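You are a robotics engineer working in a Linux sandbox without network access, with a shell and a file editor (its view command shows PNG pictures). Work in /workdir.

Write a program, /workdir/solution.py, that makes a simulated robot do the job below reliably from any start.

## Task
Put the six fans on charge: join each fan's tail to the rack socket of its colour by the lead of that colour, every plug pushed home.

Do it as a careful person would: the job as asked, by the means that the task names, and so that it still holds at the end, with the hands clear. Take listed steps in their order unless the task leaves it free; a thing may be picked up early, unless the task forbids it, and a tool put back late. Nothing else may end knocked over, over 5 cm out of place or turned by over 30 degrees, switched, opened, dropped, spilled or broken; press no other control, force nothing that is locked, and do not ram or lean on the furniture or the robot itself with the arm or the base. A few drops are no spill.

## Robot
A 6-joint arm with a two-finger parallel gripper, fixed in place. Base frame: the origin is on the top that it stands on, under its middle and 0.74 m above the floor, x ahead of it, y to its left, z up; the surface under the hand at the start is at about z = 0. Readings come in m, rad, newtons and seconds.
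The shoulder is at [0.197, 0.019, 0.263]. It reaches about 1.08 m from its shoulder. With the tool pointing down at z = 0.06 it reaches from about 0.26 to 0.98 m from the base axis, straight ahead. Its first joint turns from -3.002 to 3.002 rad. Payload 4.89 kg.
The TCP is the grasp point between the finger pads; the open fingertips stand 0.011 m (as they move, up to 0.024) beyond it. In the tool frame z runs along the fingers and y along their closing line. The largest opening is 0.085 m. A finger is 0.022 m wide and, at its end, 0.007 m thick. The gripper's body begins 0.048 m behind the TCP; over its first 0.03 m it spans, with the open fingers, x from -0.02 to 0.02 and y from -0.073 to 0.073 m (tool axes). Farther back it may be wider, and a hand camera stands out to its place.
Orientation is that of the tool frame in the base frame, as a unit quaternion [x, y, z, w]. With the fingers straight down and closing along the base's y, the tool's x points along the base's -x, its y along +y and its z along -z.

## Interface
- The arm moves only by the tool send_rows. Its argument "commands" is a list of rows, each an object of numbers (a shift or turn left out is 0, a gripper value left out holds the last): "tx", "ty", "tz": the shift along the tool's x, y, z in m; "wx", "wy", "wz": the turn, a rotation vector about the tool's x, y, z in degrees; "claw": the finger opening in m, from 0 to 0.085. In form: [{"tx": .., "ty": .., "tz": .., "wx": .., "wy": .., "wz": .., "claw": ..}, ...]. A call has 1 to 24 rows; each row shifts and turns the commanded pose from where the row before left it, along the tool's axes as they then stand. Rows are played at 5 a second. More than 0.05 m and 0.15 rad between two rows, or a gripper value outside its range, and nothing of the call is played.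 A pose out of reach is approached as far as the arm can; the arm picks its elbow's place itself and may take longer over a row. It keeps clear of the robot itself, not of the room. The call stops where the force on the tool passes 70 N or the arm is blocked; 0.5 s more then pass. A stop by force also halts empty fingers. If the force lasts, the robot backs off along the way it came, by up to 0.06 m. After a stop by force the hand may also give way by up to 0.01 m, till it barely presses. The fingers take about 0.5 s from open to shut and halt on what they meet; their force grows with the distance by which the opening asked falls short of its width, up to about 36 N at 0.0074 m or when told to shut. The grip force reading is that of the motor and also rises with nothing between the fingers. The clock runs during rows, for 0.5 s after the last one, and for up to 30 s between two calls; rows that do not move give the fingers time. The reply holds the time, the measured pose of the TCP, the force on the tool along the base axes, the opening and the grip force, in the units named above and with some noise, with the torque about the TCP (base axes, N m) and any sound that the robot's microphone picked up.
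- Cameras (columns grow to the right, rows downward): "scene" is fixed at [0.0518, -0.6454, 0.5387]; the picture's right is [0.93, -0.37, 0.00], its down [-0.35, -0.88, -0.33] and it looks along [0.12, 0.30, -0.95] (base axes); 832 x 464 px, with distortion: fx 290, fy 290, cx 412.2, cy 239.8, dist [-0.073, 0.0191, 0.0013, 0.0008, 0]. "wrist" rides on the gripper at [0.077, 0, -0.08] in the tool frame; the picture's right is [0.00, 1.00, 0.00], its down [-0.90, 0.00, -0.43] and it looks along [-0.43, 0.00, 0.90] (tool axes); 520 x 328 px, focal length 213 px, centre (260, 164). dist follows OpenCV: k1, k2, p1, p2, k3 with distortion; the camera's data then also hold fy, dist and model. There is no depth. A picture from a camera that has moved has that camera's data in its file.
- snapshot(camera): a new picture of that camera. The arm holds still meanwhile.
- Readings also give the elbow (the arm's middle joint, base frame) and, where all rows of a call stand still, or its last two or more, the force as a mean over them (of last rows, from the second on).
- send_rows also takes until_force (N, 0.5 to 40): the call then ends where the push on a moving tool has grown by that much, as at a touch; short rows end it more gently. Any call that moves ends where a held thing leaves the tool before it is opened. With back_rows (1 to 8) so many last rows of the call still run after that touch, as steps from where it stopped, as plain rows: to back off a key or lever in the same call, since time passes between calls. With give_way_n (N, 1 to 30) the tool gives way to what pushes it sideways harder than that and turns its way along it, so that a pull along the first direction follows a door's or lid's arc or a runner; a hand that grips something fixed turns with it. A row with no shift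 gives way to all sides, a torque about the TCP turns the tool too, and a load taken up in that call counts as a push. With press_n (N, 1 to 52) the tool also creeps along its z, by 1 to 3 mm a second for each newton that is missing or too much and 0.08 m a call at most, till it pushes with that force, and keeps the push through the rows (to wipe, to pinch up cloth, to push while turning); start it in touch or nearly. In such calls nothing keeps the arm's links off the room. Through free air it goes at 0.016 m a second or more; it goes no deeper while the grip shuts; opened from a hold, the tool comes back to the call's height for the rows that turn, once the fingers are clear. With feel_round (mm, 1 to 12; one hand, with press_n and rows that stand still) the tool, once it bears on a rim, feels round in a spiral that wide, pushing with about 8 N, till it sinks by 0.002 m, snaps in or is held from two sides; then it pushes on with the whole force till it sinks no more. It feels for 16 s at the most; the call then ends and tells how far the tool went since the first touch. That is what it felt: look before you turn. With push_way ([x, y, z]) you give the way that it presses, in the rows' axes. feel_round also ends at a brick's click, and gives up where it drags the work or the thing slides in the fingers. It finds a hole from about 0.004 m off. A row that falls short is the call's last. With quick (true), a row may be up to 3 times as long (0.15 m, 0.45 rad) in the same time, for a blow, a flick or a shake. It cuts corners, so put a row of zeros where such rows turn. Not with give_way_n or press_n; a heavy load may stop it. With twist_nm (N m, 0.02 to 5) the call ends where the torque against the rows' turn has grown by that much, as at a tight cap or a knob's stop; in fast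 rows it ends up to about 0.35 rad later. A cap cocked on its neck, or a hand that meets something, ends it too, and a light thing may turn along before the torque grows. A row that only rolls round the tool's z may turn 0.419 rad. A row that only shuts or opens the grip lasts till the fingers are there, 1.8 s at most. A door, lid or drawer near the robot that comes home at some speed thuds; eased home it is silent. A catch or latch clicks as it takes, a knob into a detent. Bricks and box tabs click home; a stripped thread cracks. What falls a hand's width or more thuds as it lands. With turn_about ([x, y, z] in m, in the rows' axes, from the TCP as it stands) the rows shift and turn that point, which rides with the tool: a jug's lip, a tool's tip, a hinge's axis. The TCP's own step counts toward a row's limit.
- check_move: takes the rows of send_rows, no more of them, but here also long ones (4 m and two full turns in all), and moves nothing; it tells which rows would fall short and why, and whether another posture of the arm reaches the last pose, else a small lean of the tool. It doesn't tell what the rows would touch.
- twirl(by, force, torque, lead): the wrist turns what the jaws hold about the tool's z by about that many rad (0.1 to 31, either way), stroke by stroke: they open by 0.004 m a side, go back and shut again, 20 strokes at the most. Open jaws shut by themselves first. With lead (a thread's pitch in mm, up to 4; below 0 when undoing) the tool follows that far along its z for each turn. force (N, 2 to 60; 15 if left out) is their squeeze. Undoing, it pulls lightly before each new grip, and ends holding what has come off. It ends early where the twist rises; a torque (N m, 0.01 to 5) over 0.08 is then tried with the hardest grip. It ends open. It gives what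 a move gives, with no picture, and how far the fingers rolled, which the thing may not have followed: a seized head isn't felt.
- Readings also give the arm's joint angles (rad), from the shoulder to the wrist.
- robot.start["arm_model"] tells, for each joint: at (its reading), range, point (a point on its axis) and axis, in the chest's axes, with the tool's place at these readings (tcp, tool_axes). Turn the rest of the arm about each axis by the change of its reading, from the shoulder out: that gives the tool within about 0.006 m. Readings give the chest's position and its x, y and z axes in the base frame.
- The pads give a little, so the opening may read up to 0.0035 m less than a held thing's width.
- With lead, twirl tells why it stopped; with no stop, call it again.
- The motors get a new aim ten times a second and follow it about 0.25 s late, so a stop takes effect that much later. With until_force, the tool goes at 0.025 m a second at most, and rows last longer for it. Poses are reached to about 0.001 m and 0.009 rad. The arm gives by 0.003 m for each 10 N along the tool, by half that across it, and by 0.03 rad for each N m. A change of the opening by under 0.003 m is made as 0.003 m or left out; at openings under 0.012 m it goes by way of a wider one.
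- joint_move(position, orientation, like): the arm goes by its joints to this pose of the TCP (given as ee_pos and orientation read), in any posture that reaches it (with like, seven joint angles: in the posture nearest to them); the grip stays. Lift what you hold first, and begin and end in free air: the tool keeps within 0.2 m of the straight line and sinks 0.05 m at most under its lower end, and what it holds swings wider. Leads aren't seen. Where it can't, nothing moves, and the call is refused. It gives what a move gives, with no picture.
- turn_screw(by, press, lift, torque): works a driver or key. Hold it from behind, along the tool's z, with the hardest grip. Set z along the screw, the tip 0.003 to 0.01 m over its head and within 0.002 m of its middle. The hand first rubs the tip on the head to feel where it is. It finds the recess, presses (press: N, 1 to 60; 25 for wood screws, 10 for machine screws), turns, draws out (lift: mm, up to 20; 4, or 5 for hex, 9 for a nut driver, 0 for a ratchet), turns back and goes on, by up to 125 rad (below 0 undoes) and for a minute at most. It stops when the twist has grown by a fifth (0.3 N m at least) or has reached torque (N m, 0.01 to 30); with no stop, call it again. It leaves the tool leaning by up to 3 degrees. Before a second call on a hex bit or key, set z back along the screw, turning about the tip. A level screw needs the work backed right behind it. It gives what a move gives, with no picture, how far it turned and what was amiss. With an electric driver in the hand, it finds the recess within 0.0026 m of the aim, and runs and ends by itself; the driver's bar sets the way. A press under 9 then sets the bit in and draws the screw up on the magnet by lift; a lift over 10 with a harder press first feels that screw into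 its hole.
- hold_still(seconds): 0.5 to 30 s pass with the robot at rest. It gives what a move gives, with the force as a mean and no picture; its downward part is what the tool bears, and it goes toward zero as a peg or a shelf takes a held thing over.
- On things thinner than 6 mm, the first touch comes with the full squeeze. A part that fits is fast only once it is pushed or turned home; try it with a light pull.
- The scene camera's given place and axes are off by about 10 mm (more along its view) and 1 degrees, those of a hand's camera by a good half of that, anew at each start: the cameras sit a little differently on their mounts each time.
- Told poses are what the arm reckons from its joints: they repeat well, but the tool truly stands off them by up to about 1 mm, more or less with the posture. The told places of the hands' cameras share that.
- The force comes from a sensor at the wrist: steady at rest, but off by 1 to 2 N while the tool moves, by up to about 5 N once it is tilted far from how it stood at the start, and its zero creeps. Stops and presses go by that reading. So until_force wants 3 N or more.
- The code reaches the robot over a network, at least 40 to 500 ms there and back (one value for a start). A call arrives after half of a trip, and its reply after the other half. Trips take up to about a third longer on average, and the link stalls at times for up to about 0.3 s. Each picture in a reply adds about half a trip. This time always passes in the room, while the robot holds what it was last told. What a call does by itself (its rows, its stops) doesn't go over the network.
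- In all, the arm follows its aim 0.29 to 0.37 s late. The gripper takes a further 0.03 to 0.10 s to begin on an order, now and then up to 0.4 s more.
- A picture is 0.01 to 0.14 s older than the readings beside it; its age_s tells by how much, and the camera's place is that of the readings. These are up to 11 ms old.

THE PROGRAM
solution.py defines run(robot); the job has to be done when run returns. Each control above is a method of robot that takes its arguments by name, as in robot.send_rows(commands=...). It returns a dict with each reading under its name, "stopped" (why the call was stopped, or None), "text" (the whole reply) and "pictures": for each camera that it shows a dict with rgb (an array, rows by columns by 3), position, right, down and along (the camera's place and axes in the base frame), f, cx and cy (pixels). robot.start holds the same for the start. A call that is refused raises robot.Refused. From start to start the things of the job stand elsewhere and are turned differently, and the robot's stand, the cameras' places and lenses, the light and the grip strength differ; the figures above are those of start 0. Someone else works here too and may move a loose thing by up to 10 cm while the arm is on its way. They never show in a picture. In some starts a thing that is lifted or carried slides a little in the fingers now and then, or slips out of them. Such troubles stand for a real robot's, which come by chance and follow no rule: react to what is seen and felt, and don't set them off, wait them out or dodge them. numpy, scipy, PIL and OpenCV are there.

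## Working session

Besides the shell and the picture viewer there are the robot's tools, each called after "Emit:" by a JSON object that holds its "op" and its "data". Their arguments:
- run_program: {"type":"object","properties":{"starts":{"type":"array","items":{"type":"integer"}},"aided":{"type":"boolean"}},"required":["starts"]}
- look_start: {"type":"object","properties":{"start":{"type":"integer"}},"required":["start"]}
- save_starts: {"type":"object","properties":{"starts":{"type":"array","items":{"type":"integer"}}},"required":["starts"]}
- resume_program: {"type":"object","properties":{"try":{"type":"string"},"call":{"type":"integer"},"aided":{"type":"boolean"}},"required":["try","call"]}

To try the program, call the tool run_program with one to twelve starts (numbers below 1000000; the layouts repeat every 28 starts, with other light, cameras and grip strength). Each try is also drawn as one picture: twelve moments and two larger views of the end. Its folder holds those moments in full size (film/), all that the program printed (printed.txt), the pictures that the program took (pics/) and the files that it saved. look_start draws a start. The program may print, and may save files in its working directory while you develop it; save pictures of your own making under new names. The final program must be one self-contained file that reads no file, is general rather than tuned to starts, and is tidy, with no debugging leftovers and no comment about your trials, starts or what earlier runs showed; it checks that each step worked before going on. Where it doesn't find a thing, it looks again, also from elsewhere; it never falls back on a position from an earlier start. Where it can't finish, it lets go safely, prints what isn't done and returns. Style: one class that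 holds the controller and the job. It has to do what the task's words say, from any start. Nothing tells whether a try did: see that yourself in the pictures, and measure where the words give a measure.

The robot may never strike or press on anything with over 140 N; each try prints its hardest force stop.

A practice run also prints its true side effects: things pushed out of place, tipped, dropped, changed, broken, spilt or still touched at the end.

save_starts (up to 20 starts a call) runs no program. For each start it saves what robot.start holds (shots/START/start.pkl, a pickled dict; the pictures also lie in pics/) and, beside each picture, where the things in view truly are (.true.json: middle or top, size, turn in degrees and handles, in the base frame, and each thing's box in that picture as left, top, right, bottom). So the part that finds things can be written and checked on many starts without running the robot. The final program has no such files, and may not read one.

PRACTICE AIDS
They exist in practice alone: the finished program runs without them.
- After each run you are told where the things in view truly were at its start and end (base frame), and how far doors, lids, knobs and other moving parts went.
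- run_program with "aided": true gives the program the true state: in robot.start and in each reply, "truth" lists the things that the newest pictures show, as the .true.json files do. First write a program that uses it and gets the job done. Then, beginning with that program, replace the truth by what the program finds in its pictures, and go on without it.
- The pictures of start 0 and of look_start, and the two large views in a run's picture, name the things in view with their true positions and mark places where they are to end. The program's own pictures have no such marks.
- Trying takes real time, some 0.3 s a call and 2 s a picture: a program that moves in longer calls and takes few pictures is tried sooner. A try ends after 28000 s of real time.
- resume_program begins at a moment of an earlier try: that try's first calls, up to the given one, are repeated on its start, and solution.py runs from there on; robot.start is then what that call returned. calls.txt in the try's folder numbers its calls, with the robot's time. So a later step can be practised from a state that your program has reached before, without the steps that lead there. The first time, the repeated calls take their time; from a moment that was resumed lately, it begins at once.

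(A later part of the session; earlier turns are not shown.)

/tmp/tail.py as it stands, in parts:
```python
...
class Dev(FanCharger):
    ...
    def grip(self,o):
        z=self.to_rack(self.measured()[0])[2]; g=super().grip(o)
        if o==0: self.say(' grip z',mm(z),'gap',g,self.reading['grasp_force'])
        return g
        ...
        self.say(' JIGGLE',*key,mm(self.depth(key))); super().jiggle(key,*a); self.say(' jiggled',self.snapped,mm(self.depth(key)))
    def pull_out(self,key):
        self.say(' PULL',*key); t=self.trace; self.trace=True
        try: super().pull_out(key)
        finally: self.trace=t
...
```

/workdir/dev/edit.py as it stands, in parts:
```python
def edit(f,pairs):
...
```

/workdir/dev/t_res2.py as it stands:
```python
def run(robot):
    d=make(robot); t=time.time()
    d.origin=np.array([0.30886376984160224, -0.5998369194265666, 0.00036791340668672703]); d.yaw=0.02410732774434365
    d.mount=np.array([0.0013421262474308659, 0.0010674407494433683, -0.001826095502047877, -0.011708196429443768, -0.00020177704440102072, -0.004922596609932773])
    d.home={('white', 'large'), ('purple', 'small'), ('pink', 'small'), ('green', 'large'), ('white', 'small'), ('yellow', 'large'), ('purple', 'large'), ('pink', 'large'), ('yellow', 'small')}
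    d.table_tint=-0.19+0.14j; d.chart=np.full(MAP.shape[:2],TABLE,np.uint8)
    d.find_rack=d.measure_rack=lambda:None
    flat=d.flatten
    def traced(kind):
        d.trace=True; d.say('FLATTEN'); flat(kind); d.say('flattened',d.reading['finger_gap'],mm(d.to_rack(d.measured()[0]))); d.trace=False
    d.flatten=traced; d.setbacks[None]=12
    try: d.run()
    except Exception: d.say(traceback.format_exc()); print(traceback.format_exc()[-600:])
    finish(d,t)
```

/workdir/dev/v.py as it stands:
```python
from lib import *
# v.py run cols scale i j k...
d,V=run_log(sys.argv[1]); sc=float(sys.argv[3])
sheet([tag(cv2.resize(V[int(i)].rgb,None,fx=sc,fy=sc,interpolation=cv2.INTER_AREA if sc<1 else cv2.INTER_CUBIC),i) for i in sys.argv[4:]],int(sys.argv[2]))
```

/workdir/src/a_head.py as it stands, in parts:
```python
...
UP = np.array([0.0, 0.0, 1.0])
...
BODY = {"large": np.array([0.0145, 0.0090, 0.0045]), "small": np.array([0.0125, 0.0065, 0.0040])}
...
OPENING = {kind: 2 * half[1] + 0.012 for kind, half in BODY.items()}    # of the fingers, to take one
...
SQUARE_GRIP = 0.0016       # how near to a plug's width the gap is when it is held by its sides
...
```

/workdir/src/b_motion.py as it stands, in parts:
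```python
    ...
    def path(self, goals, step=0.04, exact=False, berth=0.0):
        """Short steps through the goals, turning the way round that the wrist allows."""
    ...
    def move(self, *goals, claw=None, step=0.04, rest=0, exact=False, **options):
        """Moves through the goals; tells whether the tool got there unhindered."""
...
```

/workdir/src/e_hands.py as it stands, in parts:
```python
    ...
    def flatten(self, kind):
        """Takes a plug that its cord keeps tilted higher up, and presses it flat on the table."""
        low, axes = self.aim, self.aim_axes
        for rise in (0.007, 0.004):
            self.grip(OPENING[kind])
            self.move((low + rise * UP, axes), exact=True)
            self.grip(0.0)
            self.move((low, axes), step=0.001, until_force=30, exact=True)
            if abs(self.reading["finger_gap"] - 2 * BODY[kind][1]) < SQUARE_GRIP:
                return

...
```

```bash
cd /workdir; python3 - <<'E'
import sys; sys.path.insert(0,'dev')
from edit import edit
edit('src/e_hands.py',[(("        for rise in (0.007, 0.004):","    def pull_out"),'''        for rise in (0.008, 0.004):
            self.grip(OPENING[kind])
            self.move((low + rise * UP, axes), exact=True)
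            if self.grip(0.0) > 2 * BODY[kind][2]:
                self.move((low - 0.016 * UP, axes), step=0.0016, until_force=32, exact=True)
            if abs(self.reading["finger_gap"] - 2 * BODY[kind][1]) < SQUARE_GRIP:
                return

''')])
E
cat dev/t_dev.py dev/t_res2.py > /tmp/tail.py; bash dev/build.sh /tmp/tail.py;  sed -n '/^1235/,$p' runs/047_start1330/dev.txt | grep -v "insp v\|impassable\|LAG\|  push" | cut -c1-150 | head -50
```

```text
1235  seen v38 [-56.6, -61.4, 4.2] 22 flat roll 1 cost 0.10 TRUE [-57.3, -60.8, 11.6] 27 66
1243  grip z 24.1 gap 0.0196 38.7
1243 SETBACK the fingers did not shut on the large blue plug
1252 STEP v40 connect large blue awk 2.80 covered  loose 2 home 10
1255  seen v41 [-57.0, -61.4, 5.5] 23 flat roll -19 cost 0.08 TRUE [-57.3, -60.8, 11.6] 29 67
1263  grip z 24.2 gap 0.0196 38.5
1284  seen v43 [-56.9, -60.1, 5.0] 18 flat roll -17 cost 0.06 TRUE [-57.3, -58.8, 11.6] 23 67
1292  grip z 24.0 gap 0.0196 38.9
1292 SETBACK the fingers did not shut on the large blue plug
1301 STEP v45 connect large blue awk 3.50 covered  loose 2 home 10
1304  seen v46 [-56.8, -61.0, 5.3] 20 flat roll -11 cost 0.07 TRUE [-57.3, -60.8, 10.6] 25 68
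1312  grip z 24.2 gap 0.0192 39.1
1325  ends v48 [0.6 0.5] TRUE [-59.2, -54.8, 32.6] 5 68
1330  JIGGLE blue large 3.4
1349  jiggled False 5.8
1354  PRESS blue large
1360  JIGGLE blue large 2.2
1363  jiggled True 8.1
1368  pressed True
1368 STEP v48 connect small blue awk 1.00 covered  loose 2 home 11
1370  seen v49 [-55.1, -5.2, 4.1] 25 flat roll -2 cost 0.07 TRUE [-57.0, -4.8, 4.6] 25 88
1377  grip z 24.6 gap 0.0128 38.6
1380  ends v51 [ 0.3 -1. ] TRUE [-72.9, -2.4, 59.6] 0 88
```

Emit:
{"op": "resume_program", "data": {"try": "035_start1330", "call": 561, "aided": true}}

```text
start 1330: the program ran to its end; ended at 3039 s after 1503 calls; force stops 1, the hardest at 70 N; side effects: none; picture: runs/048_start1330/film.png
truly, at the start (base frame, m): white lead middle [0.145, -0.365, 0.002]; small white plug middle [0.222, -0.345, 0.004], turned -95.0 degrees; large white plug middle [0.217, -0.398, 0.005], turned -95.0 degrees; pink lead middle [0.123, -0.287, 0.002]; small pink plug middle [0.197, -0.257, 0.004], turned -88.0 degrees; large pink plug middle [0.198, -0.31, 0.005], turned -88.0 degrees; green lead middle [0.143, -0.603, 0.002]; small green plug middle [0.211, -0.561, 0.004], turned -77.0 degrees; large green plug middle [0.222, -0.612, 0.005], turned -77.0 degrees; blue lead middle [0.139, -0.471, 0.002]; small blue plug middle [0.215, -0.45, 0.004], turned -94.0 degrees; large blue plug middle [0.211, -0.503, 0.005], turned -94.0 degrees; yellow lead middle [0.172, -0.822, 0.002]; small yellow plug middle [0.251, -0.835, 0.004], turned -118.0 degrees; large yellow plug middle [0.225, -0.881, 0.005], turned -118.0 degrees; purple lead middle [0.179, -0.722, 0.002]
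truly, at the end (base frame, m): white lead middle [0.216, -0.295, 0.028]; large white plug middle [0.288, -0.325, 0.026], turned -89.0 degrees; pink lead middle [0.219, -0.406, 0.027]; green lead middle [0.224, -0.513, 0.023]; small green plug middle [0.292, -0.492, 0.06], turned -90.0 degrees; large green plug middle [0.293, -0.545, 0.026], turned -90.0 degrees; blue lead middle [0.225, -0.656, 0.022]; small blue plug middle [0.234, -0.607, 0.012], turned -17.0 degrees; large blue plug middle [0.296, -0.655, 0.027], turned 90.0 degrees; yellow lead middle [0.23, -0.733, 0.021]; small yellow plug middle [0.297, -0.712, 0.06], turned -90.0 degrees; large yellow plug middle [0.298, -0.765, 0.026], turned -89.0 degrees; purple lead middle [0.23, -0.845, 0.026]; small purple plug middle [0.3, -0.822, 0.06], turned -89.0 degrees; large purple plug middle [0.301, -0.875, 0.027], turned -88.0 degrees; charging rack middle [0.399, -0.568, 0.042], turned -89.0 degrees
Traceback (most recent call last):
  File "solution.py", line 1426, in run
    try: d.run()
         ~~~~~^^
  File "solution.py", line 1307, in run
    checked = self.work()
  File "solution.py", line 1294, in work
    step, plug = self.next_step()
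                 ~~~~~~~~~~~~~~^^
  File "solution.py", line 1356, in next_step
    if sum(self.setbacks.values())>24: raise KeyError('too many setbacks')
                                       ^^^^^^^^^^^^^^^^^^^^^^^^^^^^^^^^^^^
KeyError: 'too many setbacks'

home 11 pictures 249 sim 3039 real 3950 cpu 86
```

```bash
cd /workdir; grep -v "insp v\|impassable\|LAG" $(ls -d runs/*_start1330 | tail -1)/dev.txt | cut -c1-130 | head -80
```

```text
 867 STEP v-1 connect small green awk 0.00 covered  loose 0 home 9
 870  seen v0 [-77.5, 110.3, 4.7] 0 flat roll -35 cost 0.10 TRUE [-79.2, 110.8, 10.6] 12 70
 877  grip z 24.6 gap 0.0152 38.9
 877 FLATTEN
 881  grip z 32.6 gap 0.0156 39.0
 884    push [-83.6, 109.8, 25.9] F [0.6, -0.9, 1.3] gap 0.0128 stopped in row 13 
 884 flattened 0.0128 [-83.6, 109.8, 25.9]
 886  ends v2 [ 0.  -0.2] TRUE [-75.3, 108.7, 59.6] 1 90
 892    push [-17.3, 107.8, 82.8] F [-0.8, -1.5, 0.2] gap 0.0128 stopped in row 15 snap
 894    push [-17.3, 107.7, 82.8] F [-0.5, -0.9, 0.3] gap 0.0128 stopped in row 6: 
 902 STEP v4 connect large blue awk 3.09 covered {'blue'} loose 2 home 10
 906  seen v5 [-49.6, -57.3, 9.4] 16 edge roll 84 cost 0.20 TRUE [-50.3, -57.0, 10.6] 107 82
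 910 SETBACK a finger came down on something
 920 STEP v7 untangle small blue awk 1.20 covered {'blue'} loose 2 home 10
 920  aside to [-170.0, -50.0, 4.0] 0
 930  grip z 24.5 gap 0.0024 38.7
 953 STEP v9 connect large blue awk 0.00 covered  loose 2 home 10
 957  seen v10 [-157.3, -87.0, 4.7] -20 flat roll -32 cost 0.11 TRUE [-158.0, -86.4, 13.6] -6 64
 965  grip z 24.2 gap 0.02 39.1
 965 FLATTEN
 969  grip z 32.3 gap 0.02 38.8
 972    push [-162.0, -86.5, 32.3] F [1.3, -0.3, 1.2] gap 0.02 stopped in row 11 
 976  grip z 28.1 gap 0.02 38.6
 978    push [-162.3, -86.2, 27.9] F [1.1, -0.4, 0.9] gap 0.02 stopped in row 11 
 978 flattened 0.02 [-162.3, -86.2, 27.9]
 978 SETBACK the fingers did not shut on the large blue plug
 988 STEP v12 connect large blue awk 0.70 covered  loose 2 home 10
 993  seen v13 [-157.7, -88.2, 8.5] -20 flat roll 29 cost 0.16 TRUE [-158.0, -87.4, 13.6] -7 64
1001  grip z 24.3 gap 0.02 38.9
1001 FLATTEN
1005  grip z 32.5 gap 0.02 38.5
1008    push [-162.5, -87.4, 32.3] F [1.4, -1.1, 0.7] gap 0.02 stopped in row 11 
1012  grip z 27.8 gap 0.02 38.7
1014    push [-162.2, -87.8, 27.4] F [0.9, -0.0, 0.6] gap 0.02 stopped in row 12 
1014 flattened 0.02 [-162.2, -87.8, 27.4]
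1014 SETBACK the fingers did not shut on the large blue plug
1032 STEP v18 connect large blue awk 1.40 covered  loose 2 home 10
1036  seen v19 [-157.5, -89.4, 4.6] -21 flat roll -32 cost 0.11 TRUE [-158.0, -88.4, 13.6] -8 64
1044  grip z 24.3 gap 0.02 38.7
1044 FLATTEN
1048  grip z 32.0 gap 0.02 38.7
1051    push [-162.5, -88.7, 32.0] F [1.5, -1.3, 1.0] gap 0.02 stopped in row 11 
1055  grip z 27.9 gap 0.02 39.2
1058    push [-161.7, -88.0, 27.4] F [1.1, -1.5, 1.8] gap 0.02 stopped in row 12 
1058 flattened 0.02 [-161.7, -88.0, 27.4]
1079  seen v21 [-59.4, -56.1, 5.4] 9 edge roll -44 cost 0.10 TRUE [-60.2, -55.7, 13.6] 25 69
1087  grip z 26.2 gap 0.0196 38.6
1087 SETBACK the fingers did not shut on the large blue plug
1096 STEP v23 connect large blue awk 2.71 covered  loose 2 home 10
1100  seen v24 [-58.9, -56.7, 5.4] 10 flat roll -42 cost 0.10 TRUE [-59.2, -55.8, 13.6] 25 69
1108  grip z 24.2 gap 0.0192 38.7
1120  ends v26 [-25. -12.] TRUE [-59.2, -54.8, 34.6] 16 70
1129  seen v27 [-55.5, -65.3, 4.4] 26 flat roll 0 cost 0.10 TRUE [-56.4, -64.8, 12.6] 31 65
1137  grip z 24.2 gap 0.0196 38.7
1137 SETBACK the fingers did not shut on the large blue plug
1147 STEP v29 connect large blue awk 2.80 covered  loose 2 home 10
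1151  seen v30 [-55.6, -65.0, 5.2] 23 flat roll -34 cost 0.07 TRUE [-55.4, -64.8, 12.6] 33 66
1159  grip z 24.3 gap 0.0196 39.3
1180  seen v32 [-62.4, -53.7, 9.6] 11 edge roll 63 cost 0.13 TRUE [-62.2, -52.7, 10.6] 19 85
1185 SETBACK a finger came down on something
1194 STEP v34 untangle small blue awk 1.00 covered  loose 2 home 10
1194  aside to [-160.0, -100.0, 4.0] 0
1203  grip z 24.5 gap 0.0024 38.8
1226 STEP v36 connect large blue awk 0.00 covered  loose 2 home 10
1231  seen v37 [-124.9, -103.3, 5.0] -69 flat roll -1 cost 0.09 TRUE [-125.4, -103.2, 5.6] 111 96
1239  grip z 24.0 gap 0.018 38.5
1253  ends v39 [-0.6 -0.7] TRUE [-58.2, -54.8, 27.6] 180 95
1258    push [-28.7, -55.3, 45.4] F [-1.0, -0.8, -0.3] gap 0.018 stopped in row 12 
1261  BLOCKED
1268 SETBACK the large blue plug is not where it was expected
1279 STEP v42 connect large blue awk 3.90 covered {'blue'} loose 2 home 10
1289  seen v43 [-63.1, -65.3, 6.4] 21 flat roll -14 cost 0.27 TRUE [-64.3, -58.6, 4.6] -161 90
1309  grip z 24.0 gap 0.026 38.8
1309 FLATTEN
1313    push [-67.4, -67.2, 33.4] F [1.5, -1.0, 2.4] gap 0.0084 None 
1313  grip z 32.5 gap 0.0084 39.2
1315    push [-67.2, -67.6, 31.9] F [1.3, 1.6, 8.0] gap 0.0304 None 
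1317    push [-67.3, -67.9, 32.6] F [2.4, 0.0, 10.3] gap 0.008 None 
1317  grip z 31.9 gap 0.008 38.4
1317 flattened 0.008 [-67.3, -67.9, 32.6]
```

```bash
cd /workdir
sed -n '/^1317 flattened/,$p' runs/048_start1330/dev.txt | grep -v "insp v\|impassable\|LAG\|  push\|aside to\|FLATTEN" | cut -c1-125 | head -75; grep -n -B6 -A3 "70 N\|passed" runs/048_start1330/dev.txt | cut -c1-200 | head -30
```

```text
1317 flattened 0.008 [-67.3, -67.9, 32.6]
1329  HOLE blue large [0.0, 0.0, 0.0]
1340  seen v45 [-81.0, -45.5, 4.9] -2 flat roll 0 cost 0.09 TRUE [-81.0, -45.2, 4.6] 178 90
1345 SETBACK a finger came down on something
1362 STEP v50 connect large blue awk 2.40 covered  loose 2 home 10
1365  seen v51 [-82.5, -44.9, 5.2] 0 flat roll -1 cost 0.08 TRUE [-82.0, -44.2, 4.6] -179 90
1370 SETBACK a finger came down on something
1379 STEP v53 connect large blue awk 3.10 covered  loose 2 home 10
1383  seen v54 [-82.8, -45.5, 5.1] 6 flat roll 0 cost 0.08 TRUE [-83.0, -45.2, 4.6] -174 90
1390  grip z 27.0 gap 0.018 38.2
1403  ends v56 [-0.3 -1. ] TRUE [-59.2, -54.8, 25.6] 180 90
1414 STEP v56 connect small blue awk 0.00 covered  loose 2 home 11
1415 SETBACK the small blue plug is not where it was expected
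1425 STEP v59 redo large blue awk 14.30 covered {'blue'} loose 1 home 11
1425  PULL blue large
1431  grip z 44.6 gap 0.018 38.6
1434   heard pop [1.4, -0.6, -0.8] [-44.2, -54.8, 44.8]
1448  ends v61 [0.9 2.9] TRUE [-59.2, -54.8, 26.6] 180 90
1456 SETBACK the large blue plug is not where it was expected
1465 STEP v64 connect large blue awk 5.70 covered {'blue'} loose 2 home 10
1470 SETBACK the large blue plug is not where it was expected
1479 STEP v67 untangle small blue awk 2.20 covered {'blue'} loose 2 home 10
1488  grip z 24.5 gap 0.0016 38.2
1512 STEP v69 connect large blue awk 1.00 covered  loose 2 home 10
1516   heard thud [0.6, -0.3, 0.5] [-26.7, 146.1, 117.8]
1519  seen v71 [-42.2, 221.0, 4.9] 16 flat roll 0 cost 0.37 TRUE [-42.5, 221.9, 4.6] -164 90
1519 SETBACK the large blue plug is out of reach
1529 STEP v73 untangle small blue awk 1.20 covered {'blue'} loose 2 home 10
1539  grip z 27.0 gap 0.0 30.5
1539 SETBACK the fingers did not shut on the small blue plug
1548 STEP v75 untangle small blue awk 1.70 covered  loose 2 home 10
1557  grip z 24.4 gap 0.0016 38.7
1581 STEP v77 connect large blue awk 0.28 covered  loose 2 home 10
1585  seen v78 [-166.0, 167.9, 5.3] 11 flat roll -1 cost 0.08 TRUE [-165.8, 168.9, 4.6] -169 90
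1590 SETBACK a finger came down on something
1599 STEP v80 connect large blue awk 0.70 covered  loose 2 home 10
1604  seen v81 [-165.9, 167.5, 5.4] 15 flat roll -1 cost 0.08 TRUE [-165.9, 167.9, 4.6] -165 90
1612  grip z 24.3 gap 0.018 38.7
1625  ends v83 [0. 0.] TRUE [-59.2, -54.8, 26.6] 180 90
1636 STEP v83 connect small blue awk 0.00 covered  loose 2 home 11
1640  seen v85 [-88.3, -78.9, 4.7] -15 flat roll 1 cost 0.07 TRUE [-89.8, -78.0, 6.6] 165 90
1648  grip z 24.4 gap 0.0152 39.2
1652  grip z 32.5 gap 0.0 28.9
1659  grip z 24.8 gap 0.0152 38.9
1662 flattened 0.0148 [-93.2, -79.1, 23.9]
1662 SETBACK the fingers did not shut on the small blue plug
1670 STEP v87 connect small blue awk 2.50 covered {'blue'} loose 1 home 11
1674  seen v88 [-89.1, -82.7, 4.4] -16 flat roll 0 cost 0.06 TRUE [-89.9, -82.0, 6.6] 164 90
1681  grip z 24.8 gap 0.0152 38.8
1684   SHORT [-94.0, -81.1, 32.8] [-93.9, -81.5, 32.9] [-93.9, -81.5, 32.9] stopped in row 1: the force on the tool passed it
1684  grip z 32.5 gap 0.0 31.5
1691  grip z 31.3 gap 0.0 30.9
1691 flattened 0.0 [-93.8, -81.0, 29.3]
1691 SETBACK the fingers did not shut on the small blue plug
1709 STEP v93 redo large blue awk 12.90 covered {'blue'} loose 1 home 11
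1709  PULL blue large
1714  grip z 44.9 gap 0.018 39.2
1718   heard pop [1.2, -0.6, -0.3] [-43.7, -54.8, 44.4]
1732  ends v95 [ 0.9 -0.2] TRUE [-59.2, -55.8, 25.6] 180 90
1743 STEP v95 connect small blue awk 1.20 covered {'blue'} loose 1 home 11
1747  seen v97 [-88.5, -78.0, 4.1] -14 flat roll 0 cost 0.07 TRUE [-89.7, -77.0, 5.6] 166 90
1754  grip z 24.4 gap 0.0152 38.8
1758  grip z 32.3 gap 0.0 31.6
1762  grip z 28.5 gap 0.0 31.9
1762 flattened 0.0 [-93.5, -76.8, 28.4]
1762 SETBACK the fingers did not shut on the small blue plug
1771 STEP v99 redo large blue awk 13.60 covered {'blue'} loose 1 home 11
1771  PULL blue large
1776  grip z 44.7 gap 0.018 38.8
1780   heard pop [0.9, -0.7, -0.4] [-44.1, -54.9, 45.0]
1794  ends v101 [0.9 3.1] TRUE [-59.2, -54.8, 25.6] 180 90
1803  seen v102 [-58.4, -55.2, 4.7] 3 flat roll -3 cost 0.06 TRUE [-58.2, -54.8, 5.6] -177 90
1810  grip z 24.3 gap 0.0188 38.3
1813  ends v104 [ 1.5 -0.5] TRUE [-58.2, -54.8, 26.6] 180 90
1818  JIGGLE blue large 2.5
156-1662 flattened 0.0148 [-93.2, -79.1, 23.9]
157-1662 SETBACK the fingers did not shut on the small blue plug
158-1670 STEP v87 connect small blue awk 2.50 covered {'blue'} loose 1 home 11
159-1674  seen v88 [-89.1, -82.7, 4.4] -16 flat roll 0 cost 0.06 TRUE [-89.9, -82.0, 6.6] 164 90
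160-1681  grip z 24.8 gap 0.0152 38.8
161-1681 FLATTEN
162:1684   SHORT [-94.0, -81.1, 32.8] [-93.9, -81.5, 32.9] [-93.9, -81.5, 32.9] stopped in row 1: the force on the tool passed its limit at 70 N (the readings are from af [-1.536, 0.822, 0.0, 1.534, 2
163-1684    push [-93.9, -81.5, 32.9] F [0.1, -0.8, 0.0] gap 0.0 stopped in row 1: 
164-1684  grip z 32.5 gap 0.0 31.5
165-1688   LAG [-93.8, -81.1, 28.9] [-93.8, -81.2, 31.3] [-93.8, -81.2, 31.3] None 
```

```bash
cd /workdir/dev; python3 v.py 048_start1330 3 1 5 10 21 37 43 247
```

```text
(no output)
```

View /workdir/dev/a.png

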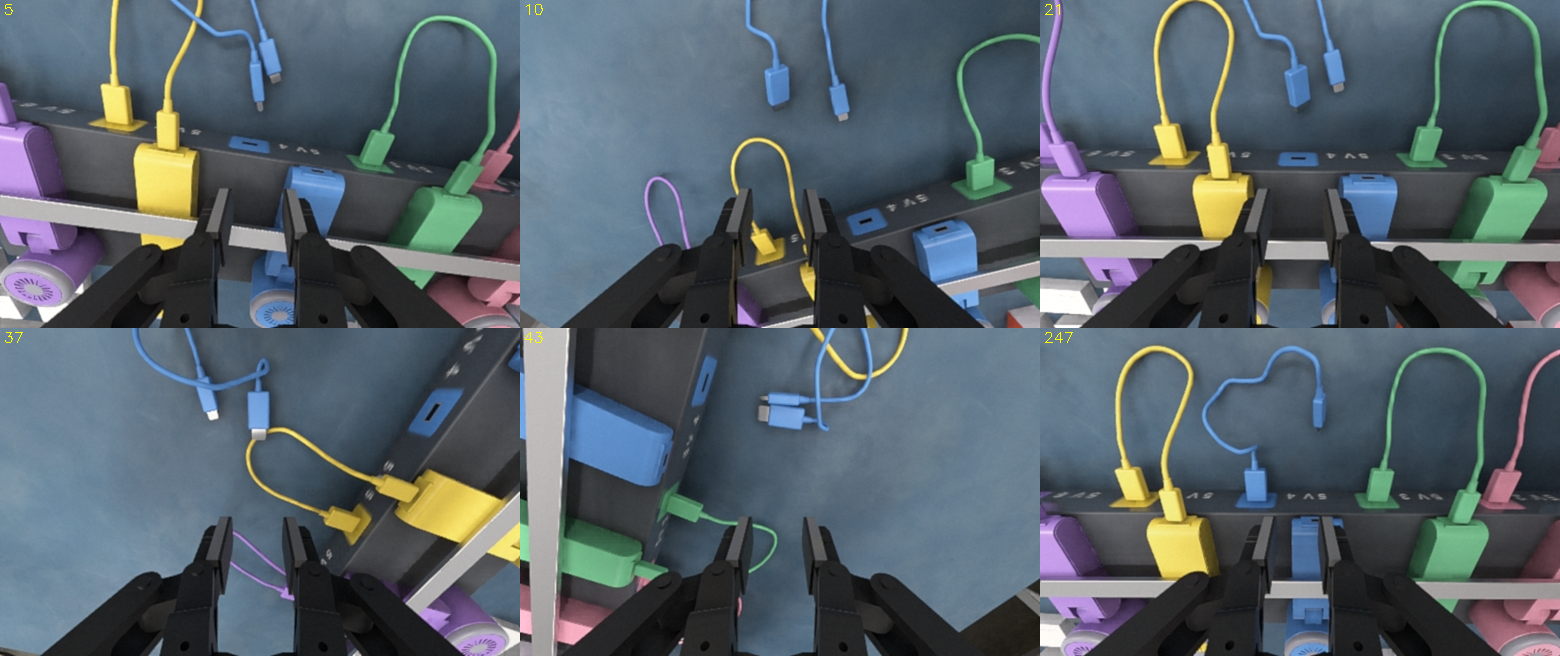

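```bash
cd /workdir; wc -l src/*; cat src/a_head.py src/b_motion.py
```

```text
  124 src/a_head.py
  247 src/b_motion.py
  181 src/c_rack.py
  217 src/d_sight.py
  232 src/e_hands.py
  316 src/f_job.py
    4 src/z_run.py
 1321 total
"""Puts six fans on charge: each lead's large plug goes into the rack socket of its
colour and its small plug into the tail of the fan of that colour.

Lengths are in m and angles in rad. The rack frame has its origin on the table under
the middle of the row of sockets, x into the rack's face, y to the left and z up.
"""
from collections import Counter
from itertools import product
from types import SimpleNamespace

import cv2
import numpy as np
from scipy.ndimage import gaussian_filter1d
from scipy.optimize import least_squares
from scipy.spatial.transform import Rotation

COLOURS = ("white", "pink", "green", "blue", "yellow", "purple")
UP = np.array([0.0, 0.0, 1.0])

# The rack, in its own frame: a socket and a fan's port for each colour, left to right.
HOLES = {(colour, kind): np.array([0.0, 0.275 - 0.110 * i + aside, height])
         for i, colour in enumerate(COLOURS)
         for kind, aside, height in (("large", 0.0, 0.026), ("small", 0.053, 0.060))}
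FAN_TOP = 0.074

# The plugs: half the body's length, width and thickness, and the metal tip's length.
BODY = {"large": np.array([0.0145, 0.0090, 0.0045]), "small": np.array([0.0125, 0.0065, 0.0040])}
TIP = {"large": 0.010, "small": 0.007}
OPENING = {kind: 2 * half[1] + 0.012 for kind, half in BODY.items()}    # of the fingers, to take one
OTHER_END = {"large": "small", "small": "large"}
ROUNDING = 0.0015
# Where to try a plug that meets its hole's rim: (left, up) from the hole's middle.
OFFSETS = np.array([(0, 0), (0, 2), (0, -2), (2, 0), (-2, 0), (0, 4), (0, -4)]) * 0.001
# How the hand goes round, (left, up), while it jiggles a plug that sticks in its hole.
JIGGLE = np.array([(0, 0), (0, 4), (0, -4), (2.5, 1), (-2.5, 1)]) * 0.001
# What a plug looks like from above: zones (back, front, inner, outer) and their weights.
PLUG_PATTERN = ((-0.012, 0.012, 0.0, 0.0045, 1.0), (-0.030, -0.016, 0.0, 0.0015, 0.35),
                (-0.028, -0.018, 0.005, 0.010, -0.2), (-0.010, 0.010, 0.012, 0.015, -0.2),
                (0.017, 0.031, 0.0, 0.005, -0.15))
GOOD_FIT, WORST_FIT = 0.4, 0.9     # costs of a plug's fit to a picture
CORNERS = np.array([(x, y, z) for x in (-1, 1) for y in (-1, 1) for z in (-1, 1)], float)

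# How each colour's tint, log(red / green) + i log(blue / green), differs from the table's.
TINTS = {"white": 0.19 - 0.12j, "pink": 0.45 - 0.04j, "green": -0.23 - 0.38j,
         "blue": -0.18 + 0.15j, "yellow": 0.21 - 0.68j, "purple": 0.40 + 0.25j}
DEPTHS = {"white": (0.6, 1.1), "blue": (0.0, 1.5)}    # the range of a tint's strength, where it is unusual
BURNT = np.log(255.0)               # the level from which a channel is overexposed
TABLE, OTHER, UNSEEN = 6, 7, 8      # labels besides the colours' numbers

# The map of the table in front of the rack.
CELL = 0.001
MAP = np.stack([*np.meshgrid(np.arange(-0.48, 0.0, CELL), np.arange(-0.56, 0.56, CELL),
                             indexing="ij"), np.full((480, 1120), 0.004)], -1)

# The arm and its hand.
FIRST_JOINT = np.array([0.06, 0.0, 0.263])
WRIST_BEHIND, WRIST_ASIDE, WRIST_LINK = 0.242, 0.133, 0.100
UPPER_ARM, FOREARM = 0.425, 0.392
SPAN = (0.160, 0.807)      # from the shoulder to the first wrist joint
FOREARM_DIP = 0.45         # the least that the forearm must slope while the wrist is folded
ROLL_RANGE = 3.02          # of the last joint, either way
CAMERA = np.array([0.077, 0.0, -0.080])
CAMERA_AXES = Rotation.from_euler("zy", (np.pi / 2, -0.4452)).as_matrix()    # right, down, along
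FINGERTIP = 0.0233         # beyond the TCP, when nearly shut
FINGER_WIDTH = 0.022
LEAST_GAP = 0.001          # between fingers that hold anything
SQUARE_GRIP = 0.0016       # how near to a plug's width the gap is when it is held by its sides
GRIP_BACK = 0.005          # the fingers take a plug this far behind its body's middle
LEVEL_GRIP = np.diag([-1.0, 1.0, -1.0])    # a held plug's axes in the tool frame
CLEAR = 0.118              # TCP height at which the fingers pass over everything


def turn(vector):
    return Rotation.from_rotvec(vector).as_matrix()


def wrap(angle):
    return (angle + np.pi) % (2 * np.pi) - np.pi


def grown(mask, pixels):
    return cv2.dilate(mask.astype(np.uint8), np.ones((2 * pixels + 1, 2 * pixels + 1))) > 0


def heading(yaw):
    return np.array([np.cos(yaw), np.sin(yaw), 0.0])


def tool_axes(yaw, lean=0.0):
    """Fingers down, camera looking towards yaw; lean tips the fingers that way."""
    left = heading(yaw + np.pi / 2)
    along = heading(yaw) * np.sin(lean) - UP * np.cos(lean)
    return np.column_stack([np.cross(left, along), left, along])


def yaw_of(axes):
    return np.arctan2(-axes[0, 1], axes[1, 1])


class Trouble(Exception):
    """A step that did not work."""


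class FanCharger:
    """The controller and the job."""

    def __init__(self, robot):
        self.robot = robot
        self.reading = robot.start
        self.aim, self.aim_axes = self.measured()
        self.mount = np.zeros(6)
        self.origin, self.yaw = np.zeros(3), 0.0
        self.holes = {key: place.copy() for key, place in HOLES.items()}
        self.table_tint = None         # as the hand camera shows it
        self.home = set()              # (colour, kind) of the plugs that are pushed home
        self.setbacks = Counter()      # failed steps, by (colour, kind)
        self.shifts = Counter()        # how often each lead has been laid aside
        self.doubts = Counter()        # how often each plug that was home has not looked so
        self.held = None               # the plug in the fingers, with its pose in the tool frame
        self.snapped = False           # whether the plug that is being pushed has snapped home
        self.shaken = False            # whether a plug that was home may have come out
        self.ways = {}                 # by colour: the posture and the place for landing its lead
        self.chart, self.loose, self.covered = None, {}, set()

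    # ------------------------------------------------------------------ motion

    def measured(self):
        return (np.array(self.reading["ee_pos"], float),
                Rotation.from_quat(self.reading["orientation"]).as_matrix())

    def to_base(self, point):
        return self.origin + np.asarray(point, float) @ turn(UP * self.yaw).T

    def to_rack(self, point):
        return (np.asarray(point, float) - self.origin) @ turn(UP * self.yaw)

    def pose(self, point, yaw=0.0, lean=0.0):
        """A pose of the tool in the base frame, from its place in the rack frame."""
        return self.to_base(point), tool_axes(self.yaw + yaw, lean)

    @property
    def folded(self):
        """Whether the wrist is folded back under the forearm, as it must be near the foot."""
        return self.reading["joint angles"][5] < 0

    def within_reach(self, position, axes, folded=None, berth=0.0):
        """The position, moved towards or away from the arm's foot until it is in reach.

        berth: how much farther than needed the hand keeps from the foot while it is high up.
        """
        wrist = position - WRIST_BEHIND * axes[:, 2] - FIRST_JOINT
        if self.folded if folded is None else folded:
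            elbow = wrist[2] + FOREARM * np.sin(FOREARM_DIP)
            far = np.hypot(np.sqrt(max(UPPER_ARM ** 2 - elbow ** 2, 0.0)) + FOREARM * np.cos(FOREARM_DIP)
                           - WRIST_LINK, WRIST_ASIDE)
            near = np.interp(position[2], (0.10, 0.15), (0.188, 0.235))
        else:
            near, far = (np.hypot(np.sqrt(max(span ** 2 - wrist[2] ** 2, 0.11 ** 2)) + WRIST_LINK,
                                  WRIST_ASIDE) for span in SPAN)
        near += berth * np.clip((position[2] - CLEAR - 0.01) / 0.05, 0.0, 1.0)
        radius = np.hypot(*wrist[:2])
        outward = np.array([wrist[0], wrist[1], 0.0]) / radius
        return position + outward * (np.clip(radius, near, far) - radius)

    def roll_joint(self, position, axes, folded=None):
        """The last joint's angle at a pose with the fingers roughly down."""
        wrist = position - WRIST_BEHIND * axes[:, 2] - FIRST_JOINT
        aside = np.arcsin(min(1.0, WRIST_ASIDE / np.hypot(*wrist[:2])))
        return wrap(np.arctan2(wrist[1], wrist[0]) - aside - yaw_of(axes)
                    + np.pi * (self.folded if folded is None else folded))

    def within_roll(self, position, axes):
        """The axes, turned about the vertical as far as the last joint's range demands."""
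        roll = self.roll_joint(position, axes)
        return turn(UP * (roll - np.clip(roll, 0.03 - ROLL_RANGE, ROLL_RANGE - 0.03))) @ axes

    def can_take(self, pose, folded, margin=0.0):
        """Whether the arm, in this posture, can take the pose and roll on by the margin."""
        return (np.linalg.norm(self.within_reach(*pose, folded) - pose[0]) < 1e-4
                and abs(self.roll_joint(*pose, folded)) < ROLL_RANGE - margin)

    def stretched(self, pose, pivot):
        """The pose, tipped outwards about a point of the tool if it is a little too far."""
        position, axes = pose
        outward = np.r_[(position - FIRST_JOINT)[:2], 0.0]
        outward /= np.linalg.norm(outward)
        excess = (position - self.within_reach(position, axes, False)) @ outward
        tipped = turn(np.cross(outward, UP) * np.clip(excess / WRIST_BEHIND, 0.0, 0.16)) @ axes
        return position + (axes - tipped) @ pivot, tipped

    def rows_to(self, poses):
        """One row for each pose, starting from the present aim."""
        rows, position, axes = [], self.aim, self.aim_axes
        for next_position, next_axes in poses:
            shift = axes.T @ (next_position - position)
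            twist = np.degrees(Rotation.from_matrix(axes.T @ next_axes).as_rotvec())
            rows.append(dict(zip(("tx", "ty", "tz", "wx", "wy", "wz"),
                                 map(float, np.r_[shift, twist]))))
            position, axes = next_position, next_axes
        return rows

    def path(self, goals, step=0.04, exact=False, berth=0.0):
        """Short steps through the goals, turning the way round that the wrist allows."""
        poses, (position, axes) = [], (self.aim, self.aim_axes)
        for goal, goal_axes in goals:
            if not exact:
                goal = self.within_reach(goal, goal_axes, berth=berth)
                goal_axes = self.within_roll(goal, goal_axes)
            swing = wrap(yaw_of(goal_axes) - yaw_of(axes))
            rolled = self.roll_joint(goal, goal_axes) - self.roll_joint(position, axes)
            if abs(rolled) > 1.0 and abs(rolled + swing) > np.pi:
                swing -= 2 * np.pi * np.sign(swing)
            tilt = Rotation.from_matrix(axes.T @ turn(-UP * swing) @ goal_axes).as_rotvec()
            count = int(np.ceil(max(np.linalg.norm(goal - position) / step, 1,
                                    (abs(swing) + np.linalg.norm(tilt)) / min(0.14, 4 * step + 0.03))))
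            for part in np.arange(1, count + 1) / count:
                between = position + part * (goal - position)
                between_axes = turn(UP * swing * part) @ axes @ turn(tilt * part)
                if not exact:
                    between = self.within_reach(between, between_axes, berth=berth)
                    between_axes = self.within_roll(between, between_axes)
                poses.append((between, between_axes))
            position, axes = poses[-1]
        evened, last = [], (self.aim, self.aim_axes)
        for position, axes in poses:
            twist = Rotation.from_matrix(last[1].T @ axes).as_rotvec()
            count = int(max(np.linalg.norm(position - last[0]) / 0.049, np.linalg.norm(twist) / 0.148)) + 1
            evened += [(last[0] + part * (position - last[0]), last[1] @ turn(part * twist))
                       for part in np.arange(1, count + 1) / count]
            last = position, axes
        return evened

    def passable(self, poses):
        """Whether the arm can go through the poses without meeting its own stand."""
        some = poses[::-(len(poses) // 24 + 1)][::-1]
        return not self.robot.check_move(commands=self.rows_to(some)).get("would fall short")

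    def move(self, *goals, claw=None, step=0.04, rest=0, exact=False, **options):
        """Moves through the goals; tells whether the tool got there unhindered."""
        poses = self.path(goals, step, exact)
        if not exact and any(position[2] > CLEAR + 0.02 for position, _ in poses):
            wider = (self.path(goals, step, exact, berth) for berth in (0.0, 0.05, 0.10, 0.15, 0.20))
            poses = next(filter(self.passable, wider), poses)
        poses += [poses[-1] if poses else (self.aim, self.aim_axes)] * rest
        for first in range(0, len(poses), 24):
            batch = poses[first:first + 24]
            rows = self.rows_to(batch)
            if claw is not None:
                rows[0]["claw"] = float(claw)
            self.take_in(self.robot.send_rows(commands=rows, **options))
            if not self.follow(batch):
                return False
        return True

    def follow(self, poses):
        """Keeps the aim in step with the robot's after a call; False if it ended early."""
        position, axes = self.measured()
        start, (self.aim, self.aim_axes) = self.aim, poses[-1]

        def lag():
            return position - self.aim, Rotation.from_matrix(self.aim_axes.T @ axes).as_rotvec()

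        off, twist = lag()
        if self.reading["stopped"]:
            way = self.aim - start
            straight = np.linalg.norm(twist) < 0.06 and np.linalg.norm(way) > 1e-4
            along = start + way * ((position - start) @ way) / (way @ way) if straight else position
            if straight and np.linalg.norm(along - position) < 0.004:
                self.aim = along
            else:
                self.aim, self.aim_axes = position, axes
            return False
        if np.linalg.norm(self.reading["contact_force"]) > 4.0:
            return True
        if np.linalg.norm(off) > 0.002 or np.linalg.norm(twist) > 0.02:
            self.take_in(self.robot.hold_still(seconds=0.7))
            position, axes = self.measured()
            off, twist = lag()
        trust = 1.0 if np.linalg.norm(off) > 0.002 or np.linalg.norm(twist) > 0.02 else 0.3
        self.aim, self.aim_axes = self.aim + trust * off, self.aim_axes @ turn(trust * twist)
        return np.linalg.norm(off) < 0.008 and np.linalg.norm(twist) < 0.05

    def take_in(self, reading):
        """Keeps a reply, and notes the sounds of plugs going home and coming out."""
        self.reading, heard = reading, str(reading.get("heard", ""))
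        self.snapped |= "snap" in heard
        self.shaken |= "pop" in heard

    def grip(self, opening):
        self.move(claw=opening, rest=2)
        return self.reading["finger_gap"]

    def fold(self, folded):
        """Folds the wrist back or out again, in free air over the table."""
        for radius, x in ((0.41, -0.12), (0.41, 0.0), (0.44, -0.06), (0.37, -0.06), (0.41, -0.22)):
            if folded == self.folded:
                return
            way = (self.to_base((x, 0.0, 0.0)) - FIRST_JOINT) * (1, 1, 0)
            place = FIRST_JOINT * (1, 1, 0) + radius * way / np.linalg.norm(way) + 0.22 * UP
            roll = np.copysign(np.pi / 2, self.roll_joint(self.aim, self.aim_axes))
            axes = tool_axes(self.roll_joint(place, tool_axes(0.0)) - roll)
            self.travel((place, axes))
            like = np.array(self.reading["joint angles"], float)
            like[4:] = like[1] + like[3] - np.pi * folded, -like[5], -roll
            try:
                self.take_in(self.robot.joint_move(position=place.tolist(), like=like.tolist(),
                                                   orientation=Rotation.from_matrix(axes).as_quat().tolist()))
            except self.robot.Refused:
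                continue
            self.aim, self.aim_axes = self.measured()
        if folded != self.folded:
            raise Trouble("the wrist did not fold")

    def travel(self, goal, **options):
        """Goes to a pose in free air, rising first and sinking last."""
        height = max(CLEAR, min(self.aim[2], goal[0][2]))
        goals = [goal]
        if goal[0][2] < height - 0.002:
            goals.insert(0, (np.r_[goal[0][:2], height], goal[1]))
        if self.aim[2] < height - 0.002:
            goals.insert(0, (np.r_[self.aim[:2], height], self.aim_axes))
        return self.move(*goals, **options)

    # ----------------------------------------------------------------- cameras

    def as_view(self, picture, on_hand):
        return SimpleNamespace(
            rgb=picture["rgb"], position=np.array(picture["position"], float),
            axes=np.column_stack([picture["right"], picture["down"], picture["along"]]),
            focal=np.array([picture["f"], picture.get("fy", picture["f"])]),
            centre=np.array([picture["cx"], picture["cy"]]) - 0.5,
            dist=picture.get("dist"), on_hand=on_hand, gap=self.reading["finger_gap"], seen=None)

    def look(self, camera="wrist"):
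        return self.as_view(self.robot.snapshot(camera=camera)["pictures"][camera],
                            camera == "wrist")

    def eye(self, view):
        """A view's true place and axes, with the hand camera's mounting error taken out."""
        if not view.on_hand:
            return view.position, view.axes
        return view.position + view.axes @ self.mount[:3], view.axes @ turn(self.mount[3:])

    def project(self, view, points):
        """Pixels of points given in the base frame; far outside for those out of view."""
        position, axes = self.eye(view)
        local = (points - position) @ axes
        flat = local[..., :2] / np.maximum(local[..., 2:], 1e-3)
        if view.dist is not None:
            k1, k2, p1, p2, k3 = view.dist
            x, y = flat[..., 0], flat[..., 1]
            r2 = np.minimum(x * x + y * y, 3.5)
            radial = 1 + r2 * (k1 + r2 * (k2 + r2 * k3))
            flat = np.stack([x * radial + 2 * p1 * x * y + p2 * (r2 + 2 * x * x),
                             y * radial + 2 * p2 * x * y + p1 * (r2 + 2 * y * y)], -1)
        return np.where(local[..., 2:] > 0.01, flat * view.focal + view.centre, -1e4)

    def cast(self, view, pixels, height):
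        """The points of the rack frame, at this height, that a hand camera view's pixels show."""
        position, axes = self.eye(view)
        flat = (pixels - view.centre) / view.focal
        rays = flat @ axes[:, :2].T + axes[:, 2]
        drop = self.origin[2] + height - position[2]
        return self.to_rack(position + rays * drop / np.minimum(rays[..., 2:], -0.05))

    def sample(self, view, image, points, outside=0, mode=cv2.INTER_LINEAR):
        """An image of this view, read off at a grid of points in the base frame."""
        pixels = np.clip(self.project(view, points), -1e4, 1e4).astype(np.float32)
        return cv2.remap(image, pixels[..., 0], pixels[..., 1], mode,
                         borderMode=cv2.BORDER_CONSTANT, borderValue=outside)
```

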